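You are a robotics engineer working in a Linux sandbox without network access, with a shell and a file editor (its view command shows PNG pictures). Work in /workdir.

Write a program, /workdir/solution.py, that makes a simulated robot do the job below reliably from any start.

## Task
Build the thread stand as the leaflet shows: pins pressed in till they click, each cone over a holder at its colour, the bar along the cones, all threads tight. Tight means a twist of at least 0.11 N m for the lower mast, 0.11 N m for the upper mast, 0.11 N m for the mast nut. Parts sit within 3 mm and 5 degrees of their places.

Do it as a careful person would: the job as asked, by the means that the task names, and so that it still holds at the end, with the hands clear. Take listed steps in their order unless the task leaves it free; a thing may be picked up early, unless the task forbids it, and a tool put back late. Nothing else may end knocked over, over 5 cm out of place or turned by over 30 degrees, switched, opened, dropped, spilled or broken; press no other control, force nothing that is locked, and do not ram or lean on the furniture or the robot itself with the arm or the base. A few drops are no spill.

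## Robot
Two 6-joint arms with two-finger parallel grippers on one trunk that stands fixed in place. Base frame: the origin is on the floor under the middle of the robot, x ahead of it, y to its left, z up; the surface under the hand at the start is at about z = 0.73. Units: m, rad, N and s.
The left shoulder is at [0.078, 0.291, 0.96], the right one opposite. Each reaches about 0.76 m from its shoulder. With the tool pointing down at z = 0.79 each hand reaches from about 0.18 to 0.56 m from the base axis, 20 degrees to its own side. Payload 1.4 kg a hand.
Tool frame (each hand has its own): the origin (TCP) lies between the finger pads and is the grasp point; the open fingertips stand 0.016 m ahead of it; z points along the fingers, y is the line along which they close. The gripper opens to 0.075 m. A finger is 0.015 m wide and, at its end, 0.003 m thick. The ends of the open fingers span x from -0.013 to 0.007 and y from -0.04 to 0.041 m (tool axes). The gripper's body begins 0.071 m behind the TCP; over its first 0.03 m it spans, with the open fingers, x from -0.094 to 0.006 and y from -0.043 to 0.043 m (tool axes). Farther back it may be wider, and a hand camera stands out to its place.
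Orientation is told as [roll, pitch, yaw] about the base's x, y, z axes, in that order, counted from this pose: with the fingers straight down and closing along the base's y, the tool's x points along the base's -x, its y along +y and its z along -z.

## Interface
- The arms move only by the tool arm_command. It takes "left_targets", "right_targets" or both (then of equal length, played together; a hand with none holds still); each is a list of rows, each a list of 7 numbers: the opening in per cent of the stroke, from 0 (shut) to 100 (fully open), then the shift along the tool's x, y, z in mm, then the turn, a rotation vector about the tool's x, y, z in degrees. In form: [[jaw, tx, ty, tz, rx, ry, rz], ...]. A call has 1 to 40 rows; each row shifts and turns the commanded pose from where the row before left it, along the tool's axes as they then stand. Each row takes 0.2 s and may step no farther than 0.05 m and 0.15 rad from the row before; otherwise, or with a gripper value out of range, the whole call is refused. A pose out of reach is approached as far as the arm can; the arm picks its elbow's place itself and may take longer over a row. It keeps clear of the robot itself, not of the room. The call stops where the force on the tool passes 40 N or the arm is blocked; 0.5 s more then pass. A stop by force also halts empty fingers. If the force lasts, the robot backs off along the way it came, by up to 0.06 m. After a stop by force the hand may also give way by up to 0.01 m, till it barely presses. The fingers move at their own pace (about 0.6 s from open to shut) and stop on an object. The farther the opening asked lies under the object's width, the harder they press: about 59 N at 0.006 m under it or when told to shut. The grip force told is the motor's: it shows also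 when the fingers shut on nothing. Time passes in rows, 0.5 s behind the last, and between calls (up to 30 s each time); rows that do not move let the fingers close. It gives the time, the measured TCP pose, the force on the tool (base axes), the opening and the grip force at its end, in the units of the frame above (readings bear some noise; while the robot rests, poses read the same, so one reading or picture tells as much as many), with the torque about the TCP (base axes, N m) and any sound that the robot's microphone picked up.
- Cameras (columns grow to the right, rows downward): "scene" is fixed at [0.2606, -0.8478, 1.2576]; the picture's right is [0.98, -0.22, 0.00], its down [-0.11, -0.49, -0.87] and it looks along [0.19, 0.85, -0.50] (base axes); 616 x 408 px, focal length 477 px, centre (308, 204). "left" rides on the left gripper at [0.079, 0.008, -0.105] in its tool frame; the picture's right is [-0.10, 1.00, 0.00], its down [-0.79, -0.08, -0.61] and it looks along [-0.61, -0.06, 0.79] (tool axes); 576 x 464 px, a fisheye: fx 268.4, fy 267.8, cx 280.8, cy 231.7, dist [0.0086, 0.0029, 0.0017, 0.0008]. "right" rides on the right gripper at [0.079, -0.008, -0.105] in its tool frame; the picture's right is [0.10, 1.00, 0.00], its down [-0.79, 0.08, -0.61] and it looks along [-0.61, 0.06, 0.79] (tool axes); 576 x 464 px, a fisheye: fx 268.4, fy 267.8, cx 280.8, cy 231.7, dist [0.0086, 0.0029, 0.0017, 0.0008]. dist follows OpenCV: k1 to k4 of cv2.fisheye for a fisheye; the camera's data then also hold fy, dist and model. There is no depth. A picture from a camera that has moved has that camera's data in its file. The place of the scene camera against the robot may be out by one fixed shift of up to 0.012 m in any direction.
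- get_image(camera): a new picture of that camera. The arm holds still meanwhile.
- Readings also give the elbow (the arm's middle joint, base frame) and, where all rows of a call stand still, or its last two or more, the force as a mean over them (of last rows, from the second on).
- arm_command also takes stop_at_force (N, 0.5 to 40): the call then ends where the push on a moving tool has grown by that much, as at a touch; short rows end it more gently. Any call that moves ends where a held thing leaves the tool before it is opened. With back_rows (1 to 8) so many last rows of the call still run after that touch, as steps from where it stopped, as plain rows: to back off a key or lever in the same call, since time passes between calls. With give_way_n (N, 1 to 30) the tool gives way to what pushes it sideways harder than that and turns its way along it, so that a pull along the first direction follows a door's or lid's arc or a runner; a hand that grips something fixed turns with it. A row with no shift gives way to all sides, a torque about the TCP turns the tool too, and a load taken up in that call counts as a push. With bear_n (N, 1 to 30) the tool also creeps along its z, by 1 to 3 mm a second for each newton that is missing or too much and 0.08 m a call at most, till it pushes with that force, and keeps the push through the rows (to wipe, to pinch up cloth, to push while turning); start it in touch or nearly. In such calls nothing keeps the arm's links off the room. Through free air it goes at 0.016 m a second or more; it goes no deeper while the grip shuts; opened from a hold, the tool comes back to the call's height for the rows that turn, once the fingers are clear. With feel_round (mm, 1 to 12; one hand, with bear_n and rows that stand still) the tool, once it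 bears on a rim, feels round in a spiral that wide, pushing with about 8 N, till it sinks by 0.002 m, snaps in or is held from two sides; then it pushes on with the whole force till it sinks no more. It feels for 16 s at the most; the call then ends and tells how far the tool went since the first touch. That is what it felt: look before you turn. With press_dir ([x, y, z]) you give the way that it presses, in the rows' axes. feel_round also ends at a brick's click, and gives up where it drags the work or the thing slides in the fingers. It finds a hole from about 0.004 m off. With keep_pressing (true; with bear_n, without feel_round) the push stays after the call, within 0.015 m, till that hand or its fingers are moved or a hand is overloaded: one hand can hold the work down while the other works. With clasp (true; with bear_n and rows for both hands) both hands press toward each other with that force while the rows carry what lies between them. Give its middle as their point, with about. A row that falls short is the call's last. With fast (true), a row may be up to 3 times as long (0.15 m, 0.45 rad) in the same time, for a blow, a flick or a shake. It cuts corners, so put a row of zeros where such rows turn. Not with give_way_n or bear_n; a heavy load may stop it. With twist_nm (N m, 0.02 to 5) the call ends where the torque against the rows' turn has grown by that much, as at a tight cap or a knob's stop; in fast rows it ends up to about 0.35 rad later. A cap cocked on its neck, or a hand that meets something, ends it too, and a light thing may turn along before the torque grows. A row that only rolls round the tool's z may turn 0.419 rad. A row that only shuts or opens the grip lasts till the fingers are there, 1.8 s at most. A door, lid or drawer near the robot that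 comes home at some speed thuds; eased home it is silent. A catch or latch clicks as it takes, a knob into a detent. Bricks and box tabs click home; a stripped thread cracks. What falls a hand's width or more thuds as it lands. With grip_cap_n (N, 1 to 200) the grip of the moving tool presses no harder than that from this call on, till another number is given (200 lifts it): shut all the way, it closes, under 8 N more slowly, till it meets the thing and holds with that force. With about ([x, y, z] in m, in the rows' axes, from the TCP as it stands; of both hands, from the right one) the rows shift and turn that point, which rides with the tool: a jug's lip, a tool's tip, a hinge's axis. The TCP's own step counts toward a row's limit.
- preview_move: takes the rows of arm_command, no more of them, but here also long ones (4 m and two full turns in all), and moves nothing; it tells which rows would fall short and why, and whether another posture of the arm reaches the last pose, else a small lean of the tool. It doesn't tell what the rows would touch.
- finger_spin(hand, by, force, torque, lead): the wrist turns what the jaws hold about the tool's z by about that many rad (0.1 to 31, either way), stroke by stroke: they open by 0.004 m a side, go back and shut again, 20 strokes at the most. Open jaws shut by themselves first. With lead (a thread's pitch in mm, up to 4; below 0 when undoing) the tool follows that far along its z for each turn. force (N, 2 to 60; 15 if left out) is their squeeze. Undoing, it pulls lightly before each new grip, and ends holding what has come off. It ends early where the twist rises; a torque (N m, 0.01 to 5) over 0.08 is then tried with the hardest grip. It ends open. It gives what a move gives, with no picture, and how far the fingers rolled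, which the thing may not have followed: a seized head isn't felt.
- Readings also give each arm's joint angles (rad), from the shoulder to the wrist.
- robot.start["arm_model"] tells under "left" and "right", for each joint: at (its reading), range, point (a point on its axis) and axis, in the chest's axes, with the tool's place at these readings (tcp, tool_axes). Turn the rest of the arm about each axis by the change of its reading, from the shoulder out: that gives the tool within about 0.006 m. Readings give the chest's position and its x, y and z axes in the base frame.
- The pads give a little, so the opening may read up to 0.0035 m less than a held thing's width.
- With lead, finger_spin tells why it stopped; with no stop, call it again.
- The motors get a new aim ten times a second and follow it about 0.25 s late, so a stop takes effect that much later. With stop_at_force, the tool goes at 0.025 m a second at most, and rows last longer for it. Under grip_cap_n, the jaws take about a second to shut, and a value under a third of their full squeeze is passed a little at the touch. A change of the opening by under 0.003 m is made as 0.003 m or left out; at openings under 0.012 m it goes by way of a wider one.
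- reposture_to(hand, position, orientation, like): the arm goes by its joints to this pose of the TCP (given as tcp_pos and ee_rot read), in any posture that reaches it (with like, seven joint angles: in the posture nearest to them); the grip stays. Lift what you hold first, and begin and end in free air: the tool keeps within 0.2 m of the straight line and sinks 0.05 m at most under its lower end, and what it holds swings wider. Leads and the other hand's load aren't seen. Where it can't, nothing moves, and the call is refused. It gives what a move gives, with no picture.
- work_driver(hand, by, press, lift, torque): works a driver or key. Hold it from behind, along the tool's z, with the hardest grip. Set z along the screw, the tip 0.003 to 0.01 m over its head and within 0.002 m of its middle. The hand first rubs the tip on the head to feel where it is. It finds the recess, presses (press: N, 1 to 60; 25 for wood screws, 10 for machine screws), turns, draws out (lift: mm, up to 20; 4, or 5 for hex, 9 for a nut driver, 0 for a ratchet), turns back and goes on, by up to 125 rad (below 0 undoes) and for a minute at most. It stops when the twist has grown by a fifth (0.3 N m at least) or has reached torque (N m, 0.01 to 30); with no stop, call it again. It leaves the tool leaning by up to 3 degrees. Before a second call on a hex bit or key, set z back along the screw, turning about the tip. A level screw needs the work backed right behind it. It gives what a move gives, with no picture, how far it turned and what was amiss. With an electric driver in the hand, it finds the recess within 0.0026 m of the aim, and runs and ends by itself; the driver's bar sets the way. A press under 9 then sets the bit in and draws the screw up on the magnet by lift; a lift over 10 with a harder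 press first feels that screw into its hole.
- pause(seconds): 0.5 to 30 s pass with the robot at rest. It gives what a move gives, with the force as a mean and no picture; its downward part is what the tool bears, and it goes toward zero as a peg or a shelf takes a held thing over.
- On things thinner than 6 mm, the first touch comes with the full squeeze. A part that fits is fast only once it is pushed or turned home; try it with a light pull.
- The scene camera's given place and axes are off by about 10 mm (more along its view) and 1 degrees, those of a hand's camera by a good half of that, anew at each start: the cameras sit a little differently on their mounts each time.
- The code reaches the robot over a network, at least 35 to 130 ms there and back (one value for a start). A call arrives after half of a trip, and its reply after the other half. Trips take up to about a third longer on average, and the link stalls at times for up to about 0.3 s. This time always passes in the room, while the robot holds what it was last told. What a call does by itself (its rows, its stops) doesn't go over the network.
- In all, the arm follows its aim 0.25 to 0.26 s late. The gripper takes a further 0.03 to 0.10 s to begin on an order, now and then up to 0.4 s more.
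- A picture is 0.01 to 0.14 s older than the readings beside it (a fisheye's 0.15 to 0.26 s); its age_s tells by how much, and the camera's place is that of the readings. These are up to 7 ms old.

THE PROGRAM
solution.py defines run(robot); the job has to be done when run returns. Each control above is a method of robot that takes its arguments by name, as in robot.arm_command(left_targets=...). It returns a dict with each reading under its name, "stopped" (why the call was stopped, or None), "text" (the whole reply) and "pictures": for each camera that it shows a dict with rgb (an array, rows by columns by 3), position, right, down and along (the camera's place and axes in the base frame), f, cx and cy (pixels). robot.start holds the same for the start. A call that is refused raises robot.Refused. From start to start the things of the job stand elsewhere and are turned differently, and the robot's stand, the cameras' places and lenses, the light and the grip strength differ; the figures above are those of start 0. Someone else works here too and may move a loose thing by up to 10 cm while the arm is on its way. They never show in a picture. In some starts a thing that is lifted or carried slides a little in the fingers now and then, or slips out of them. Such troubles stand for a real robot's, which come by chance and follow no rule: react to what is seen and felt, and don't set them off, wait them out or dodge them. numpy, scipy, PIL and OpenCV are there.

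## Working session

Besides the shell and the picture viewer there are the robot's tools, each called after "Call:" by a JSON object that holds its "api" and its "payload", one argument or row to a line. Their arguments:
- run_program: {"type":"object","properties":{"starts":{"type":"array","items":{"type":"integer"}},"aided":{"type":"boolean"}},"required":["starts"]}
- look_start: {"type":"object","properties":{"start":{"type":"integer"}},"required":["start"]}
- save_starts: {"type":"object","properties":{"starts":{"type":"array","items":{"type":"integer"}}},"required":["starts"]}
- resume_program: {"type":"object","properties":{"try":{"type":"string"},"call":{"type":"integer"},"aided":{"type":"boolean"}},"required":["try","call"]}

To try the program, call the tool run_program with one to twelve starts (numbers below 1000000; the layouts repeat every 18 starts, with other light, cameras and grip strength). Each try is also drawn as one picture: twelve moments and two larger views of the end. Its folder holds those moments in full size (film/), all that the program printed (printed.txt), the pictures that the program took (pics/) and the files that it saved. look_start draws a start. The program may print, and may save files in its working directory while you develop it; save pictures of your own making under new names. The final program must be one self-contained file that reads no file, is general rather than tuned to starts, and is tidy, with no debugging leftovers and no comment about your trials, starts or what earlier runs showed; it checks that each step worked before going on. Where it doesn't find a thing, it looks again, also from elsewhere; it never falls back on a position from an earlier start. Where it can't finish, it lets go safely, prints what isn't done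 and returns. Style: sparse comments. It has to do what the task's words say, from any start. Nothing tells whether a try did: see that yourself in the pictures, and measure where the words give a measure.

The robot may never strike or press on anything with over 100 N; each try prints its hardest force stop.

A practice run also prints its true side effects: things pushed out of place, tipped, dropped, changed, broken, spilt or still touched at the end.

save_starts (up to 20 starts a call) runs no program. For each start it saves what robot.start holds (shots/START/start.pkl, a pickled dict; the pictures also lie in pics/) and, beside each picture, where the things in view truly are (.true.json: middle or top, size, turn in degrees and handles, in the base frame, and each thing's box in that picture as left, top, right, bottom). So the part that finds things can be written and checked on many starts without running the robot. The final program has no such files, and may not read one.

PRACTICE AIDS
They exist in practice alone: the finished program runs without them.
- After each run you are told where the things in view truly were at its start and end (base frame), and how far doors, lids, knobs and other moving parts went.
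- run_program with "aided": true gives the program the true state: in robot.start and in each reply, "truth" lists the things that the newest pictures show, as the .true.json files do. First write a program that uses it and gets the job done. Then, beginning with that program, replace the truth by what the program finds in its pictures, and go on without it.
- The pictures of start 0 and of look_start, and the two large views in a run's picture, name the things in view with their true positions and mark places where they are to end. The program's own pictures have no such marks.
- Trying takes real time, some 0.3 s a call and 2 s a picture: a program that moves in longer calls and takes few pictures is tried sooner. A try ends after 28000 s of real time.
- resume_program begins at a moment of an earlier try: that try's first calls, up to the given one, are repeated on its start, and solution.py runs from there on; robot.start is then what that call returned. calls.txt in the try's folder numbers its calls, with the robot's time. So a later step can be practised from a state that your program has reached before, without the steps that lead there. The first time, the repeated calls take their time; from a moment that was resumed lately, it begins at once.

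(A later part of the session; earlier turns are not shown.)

```bash
cd /workdir; cat src/30_vision.py src/35_finding.py
```

```text
# ---------------------------------------------------------------- seeing

class View:
    """A hand camera's picture; T is where the camera is held to be."""

    def __init__(self, picture):
        self.rgb = picture["rgb"]
        self.f, self.c = np.array([picture["f"], picture["fy"]]), np.array([picture["cx"], picture["cy"]])
        self.k = picture["dist"]
        axes = np.array([picture["right"], picture["down"], picture["along"]]).T
        self.T = pose(Rot.from_matrix(axes).as_matrix(), picture["position"])
        rows, cols = np.indices(self.rgb.shape[:2])
        self.inside = np.hypot(cols - self.c[0], rows - self.c[1]) < 280
        self.inside[:3] = self.inside[-3:] = self.inside[:, :3] = self.inside[:, -3:] = False
        gain = 170 / max(np.percentile(self.rgb[self.inside], 90), 30)
        self.img = cv2.GaussianBlur(self.rgb.astype(np.float32) * np.float32(gain), (0, 0), 0.6)
        self.covers, self.slopes, self.tinted = [], {}, None

    def pixels(self, X):
        r = np.hypot(X[..., 0], X[..., 1]) + 1e-12
        t = np.arctan2(r, X[..., 2])
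        bent = t * (1 + np.polyval(np.r_[self.k[::-1], 0], np.minimum(t * t, 2.0)))
        return X[..., :2] * (bent / r)[..., None] * self.f + self.c

    def project(self, X):
        return self.pixels(tf(inv(self.T), X))

    def rays(self, uv):
        m = (np.asarray(uv, float) - self.c) / self.f
        bent = t = norm(m, axis=-1, keepdims=True) + 1e-12
        for _ in range(4):
            t = bent / (1 + np.polyval(np.r_[self.k[::-1], 0], t * t))
        return np.concatenate([m / bent * np.sin(t), np.cos(t)], -1) @ self.T[:3, :3].T

    @staticmethod
    def sample(image, uv, how=cv2.INTER_LINEAR):
        grid = uv.astype(np.float32).reshape(-1, uv.shape[-2], 2)
        return cv2.remap(image, grid, None, how).reshape(uv.shape[:-1] + image.shape[2:])

    def cover(self, owner, T, slices):
        """Notes what a thing hides of the picture."""
        for X in slices:
            X = tf(inv(self.T) @ T, X)
            uv = self.pixels(X)
            if X[:, 2].min() > -0.02 and np.ptp(uv, axis=0).max() < 500:
                hull = cv2.convexHull(np.round(uv).astype(np.int32))
                self.covers.append((norm(X.mean(0)) if owner != "hand" else norm(X, axis=1).min(), owner, hull))
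        self.covers.sort(key=lambda c: -c[0])

    def depth(self, but=()):
        out = np.full(self.inside.shape, 9.0, np.float32)
        for distance, owner, hull in self.covers:
            if owner not in but:
                cv2.fillConvexPoly(out, hull, distance)
        return np.where(self.inside, cv2.erode(out, np.ones((5, 5), np.uint8)), 0).astype(np.float32)

    def tints(self):
        """Each pixel's colour against that of the bare table."""
        if self.tinted is None:
            L = np.log(self.img + 4)
            F = np.dstack([L.mean(-1), L[..., 0] - L[..., 2], L[..., 1] - (L[..., 0] + L[..., 2]) / 2])
            uv = np.moveaxis(np.indices(F.shape[:2])[::-1], 0, -1)
            place = (uv - self.c) / 280
            basis = np.dstack([np.ones(F.shape[:2]), place, (place ** 2).sum(-1)])
            rays = self.rays(uv[::4, ::4])
            X = self.T[:3, 3] + rays * (self.T[2, 3] - TABLE) / np.maximum(-rays[..., 2:], 1e-3)
            bare = (np.abs(X[..., 0] - 0.5) < 0.17) & (np.abs(X[..., 1]) < 0.46) & (self.depth()[::4, ::4] > 1)
            A, S = basis[::4, ::4][bare], F[::4, ::4][bare]
            model = np.zeros((4, 3))
            model[0] = np.median(S if len(S) > 50 else F[self.inside], 0)
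            for width in (3, 2, 1.5, 1) if len(S) > 50 else ():
                w = A / (1 + np.square((S - A @ model) / (0.1, 0.03, 0.02) / width).sum(1, keepdims=True)) ** 2
                model = np.linalg.solve(w.T @ A + np.diag([0, 2, 2, 2]), w.T @ S)
            self.tinted = (F - basis @ model).astype(np.float32)
        return self.tinted

    def forget(self):
        self.slopes, self.tinted = {}, None

    def slope(self, blur):
        if blur not in self.slopes:
            soft = cv2.GaussianBlur(self.img, (0, 0), blur)
            self.slopes[blur] = [cv2.Sobel(soft, cv2.CV_32F, *d, ksize=1) * (0.6 + 0.7 * blur)
                                 for d in ((1, 0), (0, 1))]
        return self.slopes[blur]


class Sight:
    """A shape's edges as one view should show them; the shape lies at offset in the frame T."""

    def __init__(self, view, depth, shape, T, offset=np.eye(4)):
        self.view = view
        C = inv(view.T) @ T
        E = shape.edges(inv(C @ offset)[:3, 3])
        E = np.c_[tf(offset, E[:, :3]), E[:, 3:6] @ offset[:3, :3].T, E[:, 6:]]
        X = tf(C, E[:, :3])
        uv = view.pixels(X)
        free = view.sample(depth, uv, cv2.INTER_NEAREST) > norm(X, axis=1)
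        self.share = free.mean()
        self.E, X, self.uv = E[free], X[free], uv[free]
        tangent = view.pixels(X + 1e-4 * self.E[:, 3:6] @ C[:3, :3].T) - self.uv
        self.tangent = tangent / (norm(tangent, axis=1, keepdims=True) + 1e-12)
        self.normal = self.tangent[:, ::-1] * (1, -1)
        D = np.stack([(view.pixels(X + 1e-5 * C[:3, k]) - self.uv) / 1e-5 for k in range(3)], -1)
        self.flow = np.concatenate([D, np.cross(self.E[:, None, :3], D)], -1)
        self.J = np.einsum("nk,nkj->nj", self.normal, self.flow)
        self.upright = np.abs(self.E[:, 5]) > 0.5
        self.signed = self.E[:, 6:].any(1)
        self.step = (self.E[:, 6:] / (norm(self.E[:, 6:], axis=1, keepdims=True) + 1e-9)).astype(np.float32)

    def strength(self, G):
        return np.where(self.signed, np.maximum((G * self.step).sum(-1), 0), norm(G, axis=-1))

    def scores(self, moves, blur):
        """How well the picture bears out each small move of the shape."""
        uv = self.uv + (moves @ self.flow.reshape(-1, 6).T).reshape(len(moves), -1, 2)
        gx, gy = (self.view.sample(g, uv) for g in self.view.slope(blur))
        n = self.normal.astype(np.float32)
        across = self.strength(gx * n[:, :1] + gy * n[:, 1:])
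        along = norm(gx * n[:, 1:] - gy * n[:, :1], axis=-1)
        s = np.maximum(across - 0.7 * along, 0)
        return (s / (s + 12)).sum(1)

    def offsets(self, reach):
        """The way to the likeliest edge along each normal, in pixels, and its weight."""
        s = np.arange(-reach - 1, reach + 1.01, 0.5)
        P = sum(self.view.sample(self.view.img, self.uv + s[:, None, None] * self.normal + k * self.tangent)
                for k in (-1, 0, 1)) / 3
        S, s = self.strength(P[2:] - P[:-2]), s[1:-1]
        peaks = np.where((S[1:-1] >= S[:-2]) & (S[1:-1] > S[2:]), S[1:-1], 0)
        k = (np.minimum(peaks, 30) * np.exp(-0.5 * (s[1:-1, None] / (0.6 * reach)) ** 2)).argmax(0) + 1
        i = np.arange(len(k))
        a, b, c = S[k - 1, i], S[k, i], S[k + 1, i]
        return s[k] + 0.25 * np.clip((a - c) / (a - 2 * b + c - 1e-9), -1, 1), np.clip((peaks[k - 1, i] - 3) / 9, 0, 1)


class Fit:
    """The pose of joined things that best explains some views, from a guess T (covariance in its own axes)."""

    def __init__(self, views, things, T, cov, search=True):
        self.pieces = [(v, v.depth([t, *t.under]), t.shape, inv(things[0].T) @ t.T) for v in views for t in things]
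        self.guess, self.prior = T, np.linalg.inv(cov)
        self.merit, self.T, self.info, self.score, self.count, self.share = -np.inf, T, np.zeros((6, 6)), 0.0, 0, 0.0
        starts = self.search(cov) if search else [T]
        results = [self.refine(start) for start in starts]
        if results:
            self.merit, self.T, self.info, self.score, self.count, self.share = max(results, key=lambda r: r[0])

    def sights(self, T):
        sights = [Sight(view, depth, shape, T, offset) for view, depth, shape, offset in self.pieces]
        return [s for s in sights if len(s.E) > 5]

    def search(self, cov):
        rng = np.random.default_rng(0)
        sights = self.sights(self.guess)
        if not sights:
            return []
        root = np.linalg.cholesky(cov)
        flow = np.vstack([s.J for s in sights]) @ root
        size, axes = np.linalg.eigh(flow.T @ flow / len(flow))
        size = np.sqrt(np.maximum(size, 1e-9))
        draws = rng.normal(size=(int(np.clip(150 * np.prod(np.maximum(size / 1.5, 1)), 200, 2500)), 6)) * 1.2
        grain = float(np.clip(np.prod(np.maximum(4 * size, 1.5)) ** (1 / 6) / 2, 1, 3))
        for blur in (round(grain), 1, 1):
            value = sum(s.scores(draws @ axes.T @ root.T, blur) for s in sights) - 0.5 * (draws ** 2).sum(1)
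            best = []
            for k in np.argsort(-value)[:200]:
                if all(norm((draws[k] - other) * size) > 2.0 for other in best):
                    best.append(draws[k])
                if len(best) == 5:
                    break
            jitter = rng.normal(size=(60, 6)) * np.minimum(0.8 * blur / size, 0.5) * (np.arange(60) > 0)[:, None]
            draws = np.vstack([b + jitter for b in best])
        return [self.guess @ twist(root @ axes @ b) for b in best[:3]]

    def refine(self, T):
        """Least squares on the edges; a seventh unknown is how much blur swells the upright outlines."""
        info, score, count, share, merit = np.zeros((7, 7)), 0.0, 0, 0.0, -np.inf
        prior = block_diag(self.prior, 0.4 ** -2)
        for reach in (4, 3, 2, 2):
            sights = self.sights(T)
            if not sights:
                break
            J = np.vstack([np.c_[s.J, s.upright] for s in sights])
            offset, weight = np.hstack([s.offsets(reach) for s in sights])
            off, move, sigma = np.r_[untwist(inv(self.guess) @ T), 0], np.zeros(7), 0.25 * reach
            for _ in range(4):
                w = weight / (1 + ((offset - J @ move) / sigma) ** 2) ** 2 / (2 * sigma) ** 2
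                info = J.T @ (w[:, None] * J)
                move = np.linalg.solve(info + prior, J.T @ (w * offset) - prior @ off)
            T = T @ twist(move[:6])
            hits = (weight * np.exp(-0.5 * ((offset - J @ move) / 0.7) ** 2)).sum()
            score, count, share = hits / len(J), len(J), max(s.share for s in sights)
            merit = hits - 0.3 * count - 0.5 * (off + move) @ prior @ (off + move)
        return merit, T, info[:6, :6], score, count, share

    @property
    def cov(self):
        return np.linalg.inv(self.info + self.prior)


def camera_doubt(view, T, metres, radians):
    """What the doubt about a camera's pose means for a thing at T, in that thing's axes."""
    A = adjoint(inv(T) @ view.T)
    return A @ spread(*[metres] * 3, *[radians] * 3) @ A.T


def fingertips(views):
    """The two open fingertips in a camera's picture, from pictures with changing backgrounds."""
    grey = np.percentile([v.img.mean(-1) for v in views], 75, axis=0).astype(np.float32)
    cx, cy = views[0].c.astype(int)
    dark = np.percentile(grey[cy + 40:cy + 90, cx - 130:cx + 130], 15)
    light = np.percentile(grey[cy - 100:cy - 70, cx - 100:cx + 100], 40)
    fine = cv2.resize(grey, None, fx=4, fy=4, interpolation=cv2.INTER_CUBIC)
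    tips = []
    for x0, x1 in ((cx - 125, cx), (cx + 10, cx + 135)):
        window = fine[4 * (cy - 70):4 * (cy + 30), 4 * x0:4 * x1]
        level = (dark + light) / 2
        for _ in range(2):
            _, parts = cv2.connectedComponents((window < level).astype(np.uint8))
            rows, cols = np.nonzero(parts == np.bincount(np.r_[0, parts[-1][parts[-1] > 0]]).argmax())
            top, middle = rows.min(), cols[rows < rows.min() + 12].mean()
            level = (dark + np.median(window[max(top - 24, 0):top + 1, max(int(middle) - 20, 0):int(middle) + 20])) / 2
        tips.append((x0 + (middle - 1.5) / 4, cy - 70 + (top - 2) / 4))
    return np.array(tips)




# ---------------------------------------------------------------- finding things
# A paint is a tint against the bare table (lightness, red over blue, green over both, as logarithms) and its scatter.

PAINTS = {"table": ((0, 0, 0), (0.1, 0.02, 0.012)), "plate": ((-0.47, -0.07, 0.02), (0.12, 0.025, 0.015)),
          "cream": ((0.15, 0.09, 0.005), (0.2, 0.022, 0.015)), "wood": ((-0.5, 0.46, 0.07), (0.25, 0.06, 0.02)),
          "yellow": ((-0.3, 1.25, 0.42), (0.3, 0.3, 0.12)), "steel": ((-0.32, 0.02, 0.005), (0.1, 0.03, 0.015)),
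          "dark": ((-1.2, 0.015, 0), (0.28, 0.04, 0.025)), "black": ((-1.85, -0.02, 0), (0.3, 0.07, 0.04)),
          "brown": ((-1.5, 0.6, -0.01), (0.3, 0.1, 0.04)), "blue": ((-1.0, -0.62, 0.01), (0.35, 0.1, 0.04)),
          "red": ((-1.5, 1.04, -0.57), (0.35, 0.15, 0.08))}
CELL = 0.004
CELLS = np.moveaxis(np.mgrid[0.12:0.82:CELL, -0.68:0.68:CELL], 0, -1)


def likeness(tints, paint):
    mean, scatter = np.float32(PAINTS[paint])
    return 1 / (1 + (np.square((tints - mean) / scatter).sum(-1) / 8) ** 2)


def evidence(views, X, paint, against="table", but=()):
    """For points: 1 where all views show this paint there, -1 where they show the other. Also how many views told."""
    total, count = np.zeros(X.shape[:-1]), np.zeros(X.shape[:-1])
    for view in views:
        uv = view.project(X)
        free = view.sample(view.depth(but), uv, cv2.INTER_NEAREST) > norm(X - view.T[:3, 3], axis=-1)
        tints = view.sample(view.tints(), uv)
        total += free * (likeness(tints, paint) - (likeness(tints, against) if against else 0))
        count += free
    return total / (count + 0.5), count


def cells_at(z):
    return np.dstack([CELLS, np.full(CELLS.shape[:2], TABLE + z)])


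def bare_table(views):
    """How surely each cell was seen to be bare table."""
    bare = [evidence([view], cells_at(0), "table", None)[0] for view in views]
    return np.float32(np.minimum(np.sum(bare, 0), 1))


def sweep(views, bare, paint, outline, z, yaws=(0.0,), allowed=True):
    """Places on the table where a flat cut through a thing, at the height z, would explain the colours seen."""
    seen = evidence(views, cells_at(z), paint)[0].astype(np.float32)
    filled, half = np.maximum(seen, 0) ** 2, int(norm(outline, axis=1).max() / CELL) + 10
    near = np.moveaxis(np.mgrid[-half:half + 1, -half:half + 1], 0, -1) * CELL
    sides = np.roll(outline, -1, 0) - outline
    normals = sides[:, ::-1] * (1, -1) / norm(sides, axis=1, keepdims=True)

    def outside(P):
        return (P @ normals.T - (outline * normals).sum(1)).max(-1)

    def mean(image, mask):
        return cv2.filter2D(image, -1, np.float32(mask / mask.sum()), borderType=cv2.BORDER_CONSTANT)

    scores = []
    for yaw in yaws:
        gap = outside(near @ rotv([0, 0, yaw])[:2, :2])
        score = mean(seen, gap < max(-0.002, gap.min() + 0.0025)) - 1.5 * mean(filled, (gap > 0.005) & (gap < 0.016))
        scores.append(score * np.minimum(2.5 * mean(bare, (gap > 0.008) & (gap < 0.035)), 1))
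    best, turn = np.where(allowed, np.max(scores, 0), -1), np.argmax(scores, 0)
    while best.max() > 0.15:
        cell = np.unravel_index(best.argmax(), best.shape)
        p, yaw = CELLS[cell], yaws[turn[cell]]
        for _ in range(2):
            own = outside((CELLS - p) @ rotv([0, 0, yaw])[:2, :2]) < 0.006
            weight = filled[own] + 1e-9
            p = np.average(CELLS[own], 0, weight)
            (xx, xy), (_, yy) = np.cov(CELLS[own].T, aweights=weight)
            yaw += wrap(math.atan2(2 * xy, xx - yy) / 2 - yaw, math.pi) * (len(yaws) > 1)
        yield float(best[cell]), flat(*p, yaw)
        best[outside((CELLS - CELLS[cell]) @ rotv([0, 0, yaw])[:2, :2]) < 0.02] = -1


def standing(views, bare, shape, paint, allowed=True, foot=0.0):
    if isinstance(shape, Lathe):
        z, yaws = 0.45 * shape.height, (0.0,)
        outline = ring((0, 0, 0), shape.radius_at(z), 12)
    else:
        z, yaws = shape.height - 0.004 * (paint != "plate"), np.arange(45) * 4 * DEG
        outline = corners(-shape.x, shape.x, -shape.y, shape.y, 0)
    for score, T in sweep(views, bare, paint, outline[:, :2], foot + z, yaws, allowed):
        yield score, raised(T, foot)


def confirm(views, thing, slack):
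    """Fits a thing's edges in the views that show most of it. Gives the mean score, the pose and the merit."""
    sizes = [(len(s.E) * s.share / norm(v.T[:3, 3] - thing.p), k) for k, v in enumerate(views)
             for s in [Sight(v, v.depth([thing, *thing.under]), thing.shape, thing.T)] if s.share > 0.4]
    best = [views[k] for _, k in sorted(sizes, reverse=True)[:3 + thing.fallen]]
    if not best:
        return 0.0, thing.T, -np.inf
    turn = slack / max(norm(thing.shape.balls[:, :3] @ thing.T[:2, :3].T, axis=1).max(), 0.05)
    T = Fit(best, [thing], thing.T, thing.doubt(slack, 0.0005, 0.002, turn)).T
    cov = level_spread(T, 0.001, 0.0005, 0.002, 0.005)
    fits = [Fit([v], [thing], T, cov + camera_doubt(v, T, 0.001, 0.002), False) for v in best]
    return float(np.mean([fit.score for fit in fits])), T, float(np.mean([fit.merit for fit in fits]))


def relief(things):
    """The height of what stands on each cell."""
    top = np.zeros(CELLS.shape[:2], np.float32)
    for X in sorted((tf(t.T, X) for t in things for X in t.shape.slices), key=lambda X: X[:, 2].max()):
        outline = np.int32(np.round((X[:, 1::-1] - CELLS[0, 0, ::-1]) / CELL))
        cv2.fillConvexPoly(top, cv2.convexHull(outline), X[:, 2].max() - TABLE)
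    return top


def lookup(grid, X):
    index = np.int32(np.round((X - np.r_[CELLS[0, 0], TABLE + CELL / 2][:X.shape[-1]]) / CELL))
    return grid[tuple(np.clip(index[..., k], 0, n - 1) for k, n in enumerate(grid.shape))]


def signs(view, paint):
    """How much each pixel speaks for a paint; steel mirrors its surroundings and shows mostly by its contrast."""
    tints = view.tints()
    shown = likeness(tints, paint) - np.maximum(likeness(tints, "table"), likeness(tints, "plate"))
    if paint == "steel":
        contrast = cv2.GaussianBlur(np.hypot(*np.gradient(tints[..., 0])), (0, 0), 1.2) ** 2
        shown = np.maximum(shown / 2, 2 * contrast / (contrast + 0.04 ** 2) - 1)
    return shown


def volume(views, paint, base):
    """The evidence for a paint in each cell of the space over the table."""
    X = np.float32(np.stack([cells_at(z) for z in np.arange(CELL / 2, 0.15, CELL)], 2))
    total, count = np.zeros((2, *X.shape[:3]), np.float32)
    for view in views:
        shown, depths = signs(view, paint), (view.depth(), view.depth([base]))
        for k in range(X.shape[2]):
            uv, distance = view.project(X[:, :, k]), norm(X[:, :, k] - view.T[:3, 3], axis=-1)
            weight = (view.sample(depths[k * CELL > PLATE], uv, cv2.INTER_NEAREST) > distance) * (0.3 / distance) ** 2
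            total[:, :, k] += weight * view.sample(shown, uv)
            count[:, :, k] += weight
    return total / (count + 0.5)


def resting(seen, top, known, shape):
    """The likeliest poses of a part that has come to rest anyhow: on the table, on other things or across them."""
    every = 1 + int(shape.radius > 0.02)
    known = cv2.GaussianBlur(known, (0, 0), 0.025 / CELL)
    likely = seen.max(-1) * np.minimum(2.5 * known, 1)
    cells = CELLS[::every, ::every].reshape(-1, 2)[np.argsort(-likely[::every, ::every], axis=None)[:2500 // every ** 2]]
    for pitches in shape.pitches:
        R = np.array([rotv([0, pitch, 0]) for pitch in pitches])
        skin, found = (shape.skin - shape.middle) @ R.transpose(0, 2, 1), []
        for yaw in np.arange(0, 360, 4 if len(pitches) > 1 else 90) * DEG:
            turn = rotv([0, 0, yaw])
            heights = (lookup(top, cells[:, None, None] + skin[..., :1] * turn[:2, 0]) - skin[..., 2]).max(-1)
            middle, A = np.c_[cells, TABLE + heights.min(1)], turn @ R[heights.argmin(1)]
            inner, outer = (lookup(seen, middle[:, None] + (X - shape.middle) @ A.transpose(0, 2, 1))
                            for X in (shape.inner, shape.outer))
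            score = (inner.mean(1) - np.maximum(outer, 0).mean(1)) * np.minimum(2.5 * lookup(known, cells), 1)
            found += [(score[k], pose(A[k], middle[k] - A[k] @ shape.middle)) for k in np.argsort(-score)[:40]]
        kept = []
        for score, T in sorted(found, key=lambda f: -f[0]):
            if score < 0.12 or len(kept) == (10 if len(pitches) > 1 else 4):
                break
            if not any(norm(tf(T - other, shape.middle)) < 0.015 + 0.25 * shape.size
                       and np.trace(T[:3, :3].T @ other[:3, :3]) > (2 if len(pitches) > 1 else -2) for other in kept):
                kept.append(T)
                yield score, T


def label_order(sightings):
    """The colours of the base's labels, from views of it and its pose in each."""
    cost = np.zeros((4, 4))
    for view, T in sightings:
        depth = view.depth()
        for k, x in enumerate(STATIONS):
            X = tf(T, np.mgrid[x - 0.022:x + 0.0221:0.002, -0.048:-0.0359:0.002, PLATE:1].reshape(3, -1).T)
            uv = view.project(X)
            if np.all(view.sample(depth, uv, cv2.INTER_NEAREST) > norm(X - view.T[:3, 3], axis=1) - 0.04):
                tints = view.sample(view.tints(), uv)
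                hue = tints[tints[:, 0] < np.median(tints[:, 0])].mean(0)[1:]
                cost[k] += [norm((hue - 0.7 * np.array(PAINTS[c][0][1:])) * (1, 2)) for c in COLOURS]
        view.forget()
    return tuple(COLOURS[c] for c in min(itertools.permutations(range(4)), key=lambda order: cost[range(4), order].sum()))
```

```bash
cd /workdir; cat src/40_arm.py src/50_plan.py
```

```text
# ---------------------------------------------------------------- the arms

STROKE = 0.075
STRAIGHT = 0.3
REACH = np.array([0.5, 0.45, 0.4, 0.22, 0.18, 0.1])
STIFFNESS = np.array([80, 80, 80, 10, 10, 10])
APEX = np.array([(0.0036, -0.0404, 0.016), (0.0036, 0.0404, 0.016)])


class Calibration:
    """Where a hand and its camera truly are, given the joint readings."""
    # joint offsets, sag under gravity, play of the first two joints, arm's foot, flange, camera
    SIGMA = np.r_[[0.015] * 3, [0.035] * 3, 0.0005, 0.001, 0.002, 0.0005, 0.002, [0.003] * 3, [0.015] * 3,
                  [0.0006] * 3, [0.004] * 3, [0.005] * 3, [0.009] * 3]
    MEAN = np.r_[[0] * 6, 0.0005, 0.001, 0.001, 0.002, 0.005, [0] * 18]

    def __init__(self, kin, lens, mount):
        self.kin, self.lens, self.nominal, self.tips = kin, lens, mount, None
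        self.set(self.MEAN)

    def set(self, x):
        self.x = x
        self.foot = shift(*self.kin.foot) @ twist(x[11:17]) @ shift(*-self.kin.foot)
        self.flange, self.mount = twist(x[17:23]), self.nominal @ twist(x[23:29])

    def terms(self, q, way):
        """How the first eleven parameters turn each joint."""
        T, P, A = self.kin.chain(q)
        weights = [(1.5, (P[1] + P[2]) / 2), (1.0, (P[2] + P[3]) / 2), (1.55, (P[4] + T[:3, 3]) * 0.5)]
        load = [sum(9.81 * m * (A[j, 1] * (c - P[j])[0] - A[j, 0] * (c - P[j])[1]) for m, c in weights[j - 1:])
                for j in (1, 2, 3)]
        M = np.eye(6, 11)
        M[[1, 2, 3], [6, 7, 8]] = load
        M[0, 9], M[1, 10] = -way, math.tanh(load[0] / 0.3)
        return M

    def tool(self, q, way=0.0):
        return self.foot @ self.kin.fk(q + self.terms(q, way) @ self.x[:11]) @ self.flange

    def camera(self, q, way):
        """The camera's pose, and how it moves with the parameters (a twist in the base frame)."""
        M = self.terms(q, way)
        T, P, A = self.kin.chain(q + M @ self.x[:11])
        T = self.foot @ T @ self.flange
        J = np.hstack([np.vstack([np.cross(P, A).T, A.T]) @ M, adjoint(shift(*self.kin.foot)),
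                       adjoint(T), adjoint(T @ self.mount)])
        return T @ self.mount, J


def calibrate(arms, sightings):
    """Fits the arms' errors to their fingertips and to sightings of the base; those of a group saw it in one place."""
    groups = sorted({s.group for s in sightings})
    places = {s.group: s.view.T @ s.seen for s in sightings}
    places = {g: flat(*T[:2, 3], yaw_of(T)) for g, T in places.items()}
    n = len(Calibration.SIGMA)
    for _ in range(8):
        size = n * len(arms) + 3 * len(groups)
        H, b = np.eye(size), np.zeros(size)
        for k, arm in enumerate(arms):
            cal, own = arm.cal, np.arange(n) + n * k
            H[own, own] = cal.SIGMA ** -2
            b[own] = (cal.MEAN - cal.x) / cal.SIGMA ** 2
            if cal.tips is not None:
                pixels = [cal.lens.pixels(tf(inv(cal.mount @ twist(d)), APEX)).ravel()
                          for d in np.vstack([np.zeros(6), 1e-5 * np.eye(6)])]
                J = (np.array(pixels[1:]) - pixels[0]).T / 1e-5
                H[np.ix_(own[23:], own[23:])] += J.T @ J / 0.5 ** 2
                b[own[23:]] += J.T @ (cal.tips.ravel() - pixels[0]) / 0.5 ** 2
        for s in sightings:
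            arm, B = s.view.arm, places[s.group]
            camera, J = arm.cal.camera(s.view.q, s.view.way)
            r = untwist(inv(s.seen) @ inv(camera) @ B)
            J = np.hstack([adjoint(inv(B)) @ J, -np.eye(6)[:, [0, 1, 5]]])
            own = np.r_[np.arange(n) + n * arms.index(arm), np.arange(3) + n * len(arms) + 3 * groups.index(s.group)]
            s.misfit = r @ s.weight @ r
            W = s.weight / (1 + s.misfit / 20)
            H[np.ix_(own, own)] += J.T @ W @ J
            b[own] += J.T @ W @ r
        step = np.linalg.solve(H, b)
        for k, arm in enumerate(arms):
            arm.cal.set(arm.cal.x + step[n * k:n * k + n])
        for g, move in zip(groups, step[n * len(arms):].reshape(-1, 3)):
            places[g] = places[g] @ flat(*move, z=0)
    return places


class Sighting:
    """Where the base lay in one picture."""

    def __init__(self, view, fit, group):
        self.view, self.seen, self.group, self.misfit = view, inv(view.T) @ fit.T, group, 0.0
        cov = 2 * np.linalg.inv(fit.info + np.eye(6)) + camera_doubt(view, fit.T, 0.0006, 0.002)
        self.weight = np.linalg.inv(cov)


class Arm:
    def __init__(self, robot, name):
        start = robot.start
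        self.robot, self.name = robot, name
        self.kin = Kinematics(start["arm_model"][name], np.array(start["chest position"]))
        self.q, self.way = self.kin.q0, 0.0
        self.read(start)
        lens = View(start["pictures"][name])
        self.cal = Calibration(self.kin, lens, inv(self.reading) @ lens.T)
        self.command, self.adrift, self.jaw = self.reading, True, STROKE
        self.lag = np.array([[4, 10, 8, 6, 8, 7], [-4, -11, -7, -8, -7, -6]]) / 1000
        self.held, self.grip = None, None

    def read(self, reply):
        def get(key):
            return np.array(reply[f"{self.name}_{key}"])
        self.reading = pose(Rot.from_euler("xyz", get("ee_rot")).as_matrix() @ DOWN, get("tcp_pos"))
        q, coarse = self.kin.ik(self.reading), get("joint angles")[[0, 1, 3, 4, 5, 6]]
        if q is None or np.abs(q - coarse).max() > 0.01:
            q = coarse
        self.way = float(np.clip(self.way + (q[0] - self.q[0]) / 0.002, -1, 1))
        self.q, self.force, self.moment = q, get("contact_force"), get("moment")
        self.width, self.squeeze = float(get("grip_width")), float(get("grip_force"))
        self.text, self.stopped = reply["text"], reply["stopped"]

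    @property
    def T(self):
        return self.cal.tool(self.q, self.way)

    def bearing(self, p):
        return math.atan2(p[1] - self.kin.foot[1], p[0] - self.kin.foot[0])

    def span(self, p):
        return norm((p - self.kin.foot)[:2])

    def balls(self, Q, width=None, load=True):
        """Spheres that fill the arm, the hand and what it holds, for some postures."""
        Q = np.atleast_2d(Q)
        T, P, _ = self.kin.chain(Q + self.cal.terms(Q[len(Q) // 2], 0) @ self.cal.x[:11])
        hand = hand_balls(max(self.width, self.jaw) if width is None else width, self.cal.mount)
        if self.held and load:
            hand = np.vstack([hand, np.c_[tf(self.grip, self.held.shape.balls[:, :3]), self.held.shape.balls[:, 3]]])
        links = [(P[:, j] + s * (P[:, j + 1] - P[:, j]))[:, None] for j, parts in ((1, 4), (2, 6), (3, 2))
                 for s in np.arange(1, parts + 1) / parts]
        X = np.concatenate([*links, hand[:, :3] @ T[:, :3, :3].transpose(0, 2, 1) + T[:, None, :3, 3]], 1)
        return tf(self.cal.foot, X), np.r_[[0.045] * len(links), hand[:, 3]]

    def solve(self, T, margin=0.03):
        """The joint readings at which the hand truly has the pose T."""
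        aim = T
        for _ in range(3):
            q = self.kin.ik(aim)
            if q is None:
                if aim is not T:
                    return None
                aim = self.reading @ inv(self.T) @ T
                continue
            aim = T @ inv(self.cal.tool(q, self.way)) @ self.kin.fk(q)
        return self.kin.ik(aim, margin)

    def play(self, poses, jaws=None, **options):
        """Commands these poses, a row each. Tells whether all rows ran."""
        jaws = [self.jaw] * len(poses) if jaws is None else jaws
        for first in range(0, len(poses), 40):
            part, rows = poses[first:first + 40], []
            for before, T, jaw in zip([self.command] + part, part, jaws[first:]):
                step = untwist(inv(before) @ T)
                rows.append([float(np.clip(jaw / STROKE * 100, 0, 100)), *map(float, step[:3] * 1000),
                             *map(float, step[3:] / DEG)])
            try:
                self.read(self.robot.arm_command(**{self.name + "_targets": rows}, **options))
            except self.robot.Refused as refusal:
                raise Trouble(f"a move of the {self.name} arm was refused: {refusal}") from refusal
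            self.command, self.jaw = T, jaw
            ran, lost = not self.stopped and "out of reach" not in self.text, "left the tool" in self.text
            if not ran:
                self.command, self.adrift = self.reading, True
                if "now the measured one" not in self.text and not lost:
                    self.realign()
            if lost:
                self.read(self.robot.pause(seconds=0.5))
            if self.held and not self.jaw and self.width < 0.0035:
                name, self.held = self.held.name, None
                raise Slip(name)
            if not ran:
                return False
        return True

    def holds(self, shape):
        return -0.0065 < self.width - HOLDS[shape].across < 0.003 + 0.007 * (shape in (CONE, HOLDER))

    def realign(self):
        """Makes the robot's aim known again: rows count from it, and a stop leaves it only near the reading."""
        T = self.reading
        angles = Rot.from_matrix(T[:3, :3] @ DOWN).as_euler("xyz")
        try:
            self.read(self.robot.reposture_to(hand=self.name, position=T[:3, 3].tolist(), orientation=angles.tolist(),
                                              like=np.insert(self.q, 2, 0).tolist()))
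            self.command, self.adrift = T, False
        except self.robot.Refused:
            rows = [[self.jaw / STROKE * 100, 0, 0, -0.5, 0, 0, 0]] * 4
            self.read(self.robot.arm_command(**{self.name + "_targets": rows}, stop_at_force=0.5))
            self.command = self.reading
            dev_note(self, "reposture refused")  #dev

    def steps(self, waypoints, pace):
        """Postures from the present one through the waypoints, a row apart, easing out at the end."""
        path = [self.q]
        for q in waypoints:
            T = self.kin.fk(np.linspace(path[-1], q, 9))
            moves = np.array([untwist(inv(a) @ b) for a, b in zip(T, T[1:])])
            size = 8 * max(norm(moves[:, :3], axis=1).max() / pace, norm(moves[:, 3:], axis=1).max() / min(0.135, 5 * pace))
            path += list(np.linspace(path[-1], q, int(size) + 2)[1:]) + [q] * int(size > 3 and q is not waypoints[-1])
        last = path.pop()
        if np.abs(last - path[-1]) @ REACH > 0.006:
            path += [path[-1] + share * (last - path[-1]) for share in (0.55, 0.85)]
        return np.array(path + [last])

    def lead(self, path, slack=0.002):
        """The commands for a path: each joint that has to move is led by what friction holds it back."""
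        rest = self.lag.mean(0)
        commands, way = [], np.zeros(6)
        for k in range(1, len(path)):
            ahead = path[min(k + 1, len(path) - 1)] - path[k - 1]
            far = np.abs(path[-1] - path[0]) + np.ptp(path, axis=0) > 2 * slack
            way = np.where(far & (np.abs(ahead) > 1e-4), np.sign(ahead), way)
            commands.append(path[k] + np.where(way > 0, self.lag[0], np.where(way < 0, self.lag[1], rest)))
        return np.array(commands), way

    def rows_to(self, commands):
        poses = [self.command]
        low = np.maximum(self.kin.limit[:, 0] + 0.005, [-9, -9, STRAIGHT, -9, -9, -9])
        for T in self.kin.fk(np.clip(commands, low, self.kin.limit[:, 1] - 0.005)):
            step = untwist(inv(poses[-1]) @ T)
            n = int(max(norm(step[:3]) / 0.049, norm(step[3:]) / 0.148)) + 1
            poses += [poses[-1] @ twist(step * k / n) for k in range(1, n)] + [T]
        return poses[1:]

    def follow(self, waypoints, pace=0.035, learn=True, push=None, **options):
        """Moves through some postures. push is a point of the tool and a force that it exerts meanwhile."""
        path = self.steps(waypoints, pace)
        commands, way = self.lead(path)
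        if push:
            commands += [self.strain(q, *push) for q in path[1:]]
        poses = self.rows_to(commands)
        ran = self.play(poses + poses[-1:], **options)
        dev_lag(self, path, commands, way, ran, learn and not push)  #dev
        if ran and learn and not push:
            lag = commands[-1] - self.q
            for side, sign in enumerate((1, -1)):
                seen = (way == sign) & (np.abs(self.q - path[0]) > 0.002)
                stuck = (way == sign) & ~seen
                self.lag[side] += np.where(seen, 0.5 * (lag - self.lag[side]), np.where(stuck, 0.0015 * sign, 0))
            self.lag = np.clip(self.lag, -0.04, 0.04)
        return ran

    def postures(self, poses):
        path = [self.solve(T, 0.01) for T in poses]
        if any(q is None for q in path):
            raise Trouble(f"a move is out of the {self.name} arm's reach")
        return path

    def slide(self, T, pace=0.012, **options):
        """Moves the hand in a straight line."""
        start = self.T
        step = untwist(inv(start) @ T)
        n = int(max(norm(step[:3]) / 0.02, norm(step[3:]) / 0.1)) + 1
        return self.follow(self.postures([start @ twist(step * k / n) for k in range(1, n + 1)]), pace, **options)

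    def settle(self, T, tolerance=0.001, point=(0, 0, 0), tries=6, upright=0.4):
        """Nudges the joints till a point of the tool is where the pose T puts it; height counts less."""
        goal, scale = tf(T, point), np.array([1, 1, upright, 0.06, 0.06, 0.04])
        for attempt in range(tries + 1):
            now = self.T
            error = np.r_[goal - tf(now, point), untwist(T @ inv(now))[3:]] * scale
            if norm(error) < tolerance or attempt == tries:
                break
            _, P, A = self.kin.chain(self.q)
            J = np.vstack([np.cross(A, tf(now, point) - P).T, A.T]) * scale[:, None]
            best = (np.inf, None)
            for mask in range(1, 64):
                use = np.array([mask >> j & 1 for j in range(6)], bool)
                dq = np.zeros(6)
                dq[use] = np.linalg.lstsq(J[:, use], error, rcond=None)[0]
                cost = norm(error - J @ dq) ** 2 + norm(J[:, use] * 0.0025) ** 2
                if cost < best[0] and np.abs(dq[use]).min() > 0.002 and np.abs(dq).max() < 0.15:
                    best = (cost, dq)
            if best[1] is None or not self.follow([self.q + best[1]]):
                break
        return norm(error)

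    def strain(self, q, point, force):
        """How far the commands have to lie beyond q for a point of the tool to exert this force."""
        T, P, A = self.kin.chain(q)
        return np.cross(A, tf(T, point) - P) @ force / STIFFNESS

    def bear(self, T, point, force, rows=3):
        """Exerts a force at the pose T without the soft joints giving way sideways."""
        q = self.postures([T])[0]
        goal = q + self.lag.mean(0) + self.strain(q, point, force)
        start = self.kin.ik(self.command)
        return self.play(self.rows_to([*np.linspace(goal if start is None else start, goal, rows + 1)[1:], goal]))

    def set_jaw(self, width):
        """Takes the push off the joints, then opens or shuts the fingers."""
        poses = self.rows_to([self.q + self.lag.mean(0)] * 2)
        self.play(poses + poses[-1:] * 2, [self.jaw] * len(poses) + [width] * 2)
# ---------------------------------------------------------------- keeping clear

CHEST = [Thing("slab", Block(0.335, 0.87, 0, 0.14), flat(0, 0)), Thing("pole", Block(0.12, 0.08, 0, 0.7), flat(0, 0))]
# The work area: a wall may stand to its left, other things to its right, and the leaflet leans back from its far end.
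Bounds = namedtuple("Bounds", "left right far")


def apart(moving, still):
    """How far each sphere of an arm, in each of its postures, is from the other arm."""
    (X, r), ([Y], s) = moving, still
    return (np.sqrt(np.maximum((X ** 2).sum(-1)[..., None] + (Y ** 2).sum(-1) - 2 * X @ Y.T, 0)) - s).min(-1) - r


class Room:
    """What one arm has to keep clear of."""

    def __init__(self, arm, other, things, bounds, width=None, load=True):
        self.arm, self.bounds, self.width, self.load = arm, bounds, width, load
        self.things = CHEST + [t for t in things if t is not arm.held and (not other or t is not other.held)]
        self.solids, self.other = Solids(self.things), other.balls(other.q) if other else None

    def plus(self, things):
        self.things = self.things + things
        self.solids = Solids(self.things)
        return self

    def clearance(self, Q):
        X, r = self.arm.balls(Q, self.width, self.load)
        gap = X[..., 2] - TABLE
        low = (gap < 0.34) | (X[..., 0] < 0.15)
        gap[low] = np.minimum(gap[low], self.solids.distance(X[low]))
        left, right, far = self.bounds
        beside = np.maximum(X[..., 1] - right, X[..., 2] - TABLE - 0.28)
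        behind = np.maximum(0.8 * (far - X[..., 0]) + 0.58 * (X[..., 2] - TABLE), X[..., 2] - TABLE - 0.28)
        gap = np.min([gap, left - X[..., 1], beside, behind], axis=0)
        own = np.concatenate([X[:, :3], np.tile(self.arm.kin.foot + np.outer([0, 0.04], UP), (len(X), 1, 1))], 1)
        gap[:, 12:] = np.minimum(gap[:, 12:], norm(X[:, 12:, None] - own[:, None], axis=-1).min(-1) - 0.055)
        if self.other:
            gap = np.minimum(gap, apart((X, 0), self.other) - 0.035)
        return (gap - r).min(-1)

    def above(self, q):
        """Some postures that lift the hand from where q has it."""
        T = self.arm.kin.fk(q)
        out = unit(T[:3, 3] * (1, 1, 0) - self.arm.kin.foot * (1, 1, 0))
        for rise, back in ((0.03, 0), (0.07, 0), (0.13, 0), (0.2, 0.03), (0.03, 0.06), (0.1, 0.08), (0.2, 0.12)):
            for tip in (0, 0.15, 0.3, 0.5):
                lifted = self.arm.kin.ik(pose(rotv(np.cross(out, UP) * tip) @ T[:3, :3],
                                              T[:3, 3] + rise * UP - back * out), 0.05)
                if lifted is not None:
                    yield lifted
                    break

    def route(self, goal, margin=0.025):
        """Waypoints to a posture, or None."""
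        kin, rng = self.arm.kin, np.random.default_rng(1)
        ends = np.array([self.arm.q, goal])
        tips, given = kin.fk(ends)[:, :3, 3], self.clearance(ends) - 0.002

        def free(a, b):
            Q = np.linspace(a, b, int(np.abs(a - b) @ REACH / 0.012) + 2)
            away = norm(kin.fk(Q)[:, None, :3, 3] - tips, axis=-1)
            need = np.minimum((given + 0.12 * away).min(1), margin)
            return all(np.all(self.clearance(Q[k::4]) >= need[k::4]) for k in range(min(4, len(Q))))

        if free(*ends):
            return [goal]
        nodes = [*ends, *self.above(ends[0]), *self.above(goal)]
        for _ in range(40):
            p = tips[0] + rng.random() * (tips[1] - tips[0]) + rng.normal(0, 0.07, 3)
            p[2] = rng.uniform(0.95, 1.2)
            q = kin.ik(tool_pose(p, self.arm.bearing(p) + rng.normal(0, 0.4), rng.uniform(0.2, 1.1)), 0.05)
            nodes += [] if q is None else [q]
        nodes = np.array(nodes)
        nodes = nodes[(np.arange(len(nodes)) < 2) | (self.clearance(nodes) > min(given.min(), margin))]
        cost, checked = np.abs(nodes[:, None] - nodes) @ REACH + 0.1, {(0, 1): False}
        cost[0, 1] = cost[1, 0] = 0
        for _ in range(150):
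            before = dijkstra(cost, indices=0, return_predecessors=True)[1]
            if before[1] < 0:
                return None
            path = [1]
            while path[0]:
                path.insert(0, before[path[0]])
            for a, b in zip(path, path[1:]):
                if (a, b) not in checked:
                    checked[a, b] = checked[b, a] = free(nodes[a], nodes[b])
                if not checked[a, b]:
                    cost[a, b] = cost[b, a] = 0
                    break
            else:
                return list(nodes[path[1:]])
        return None
```

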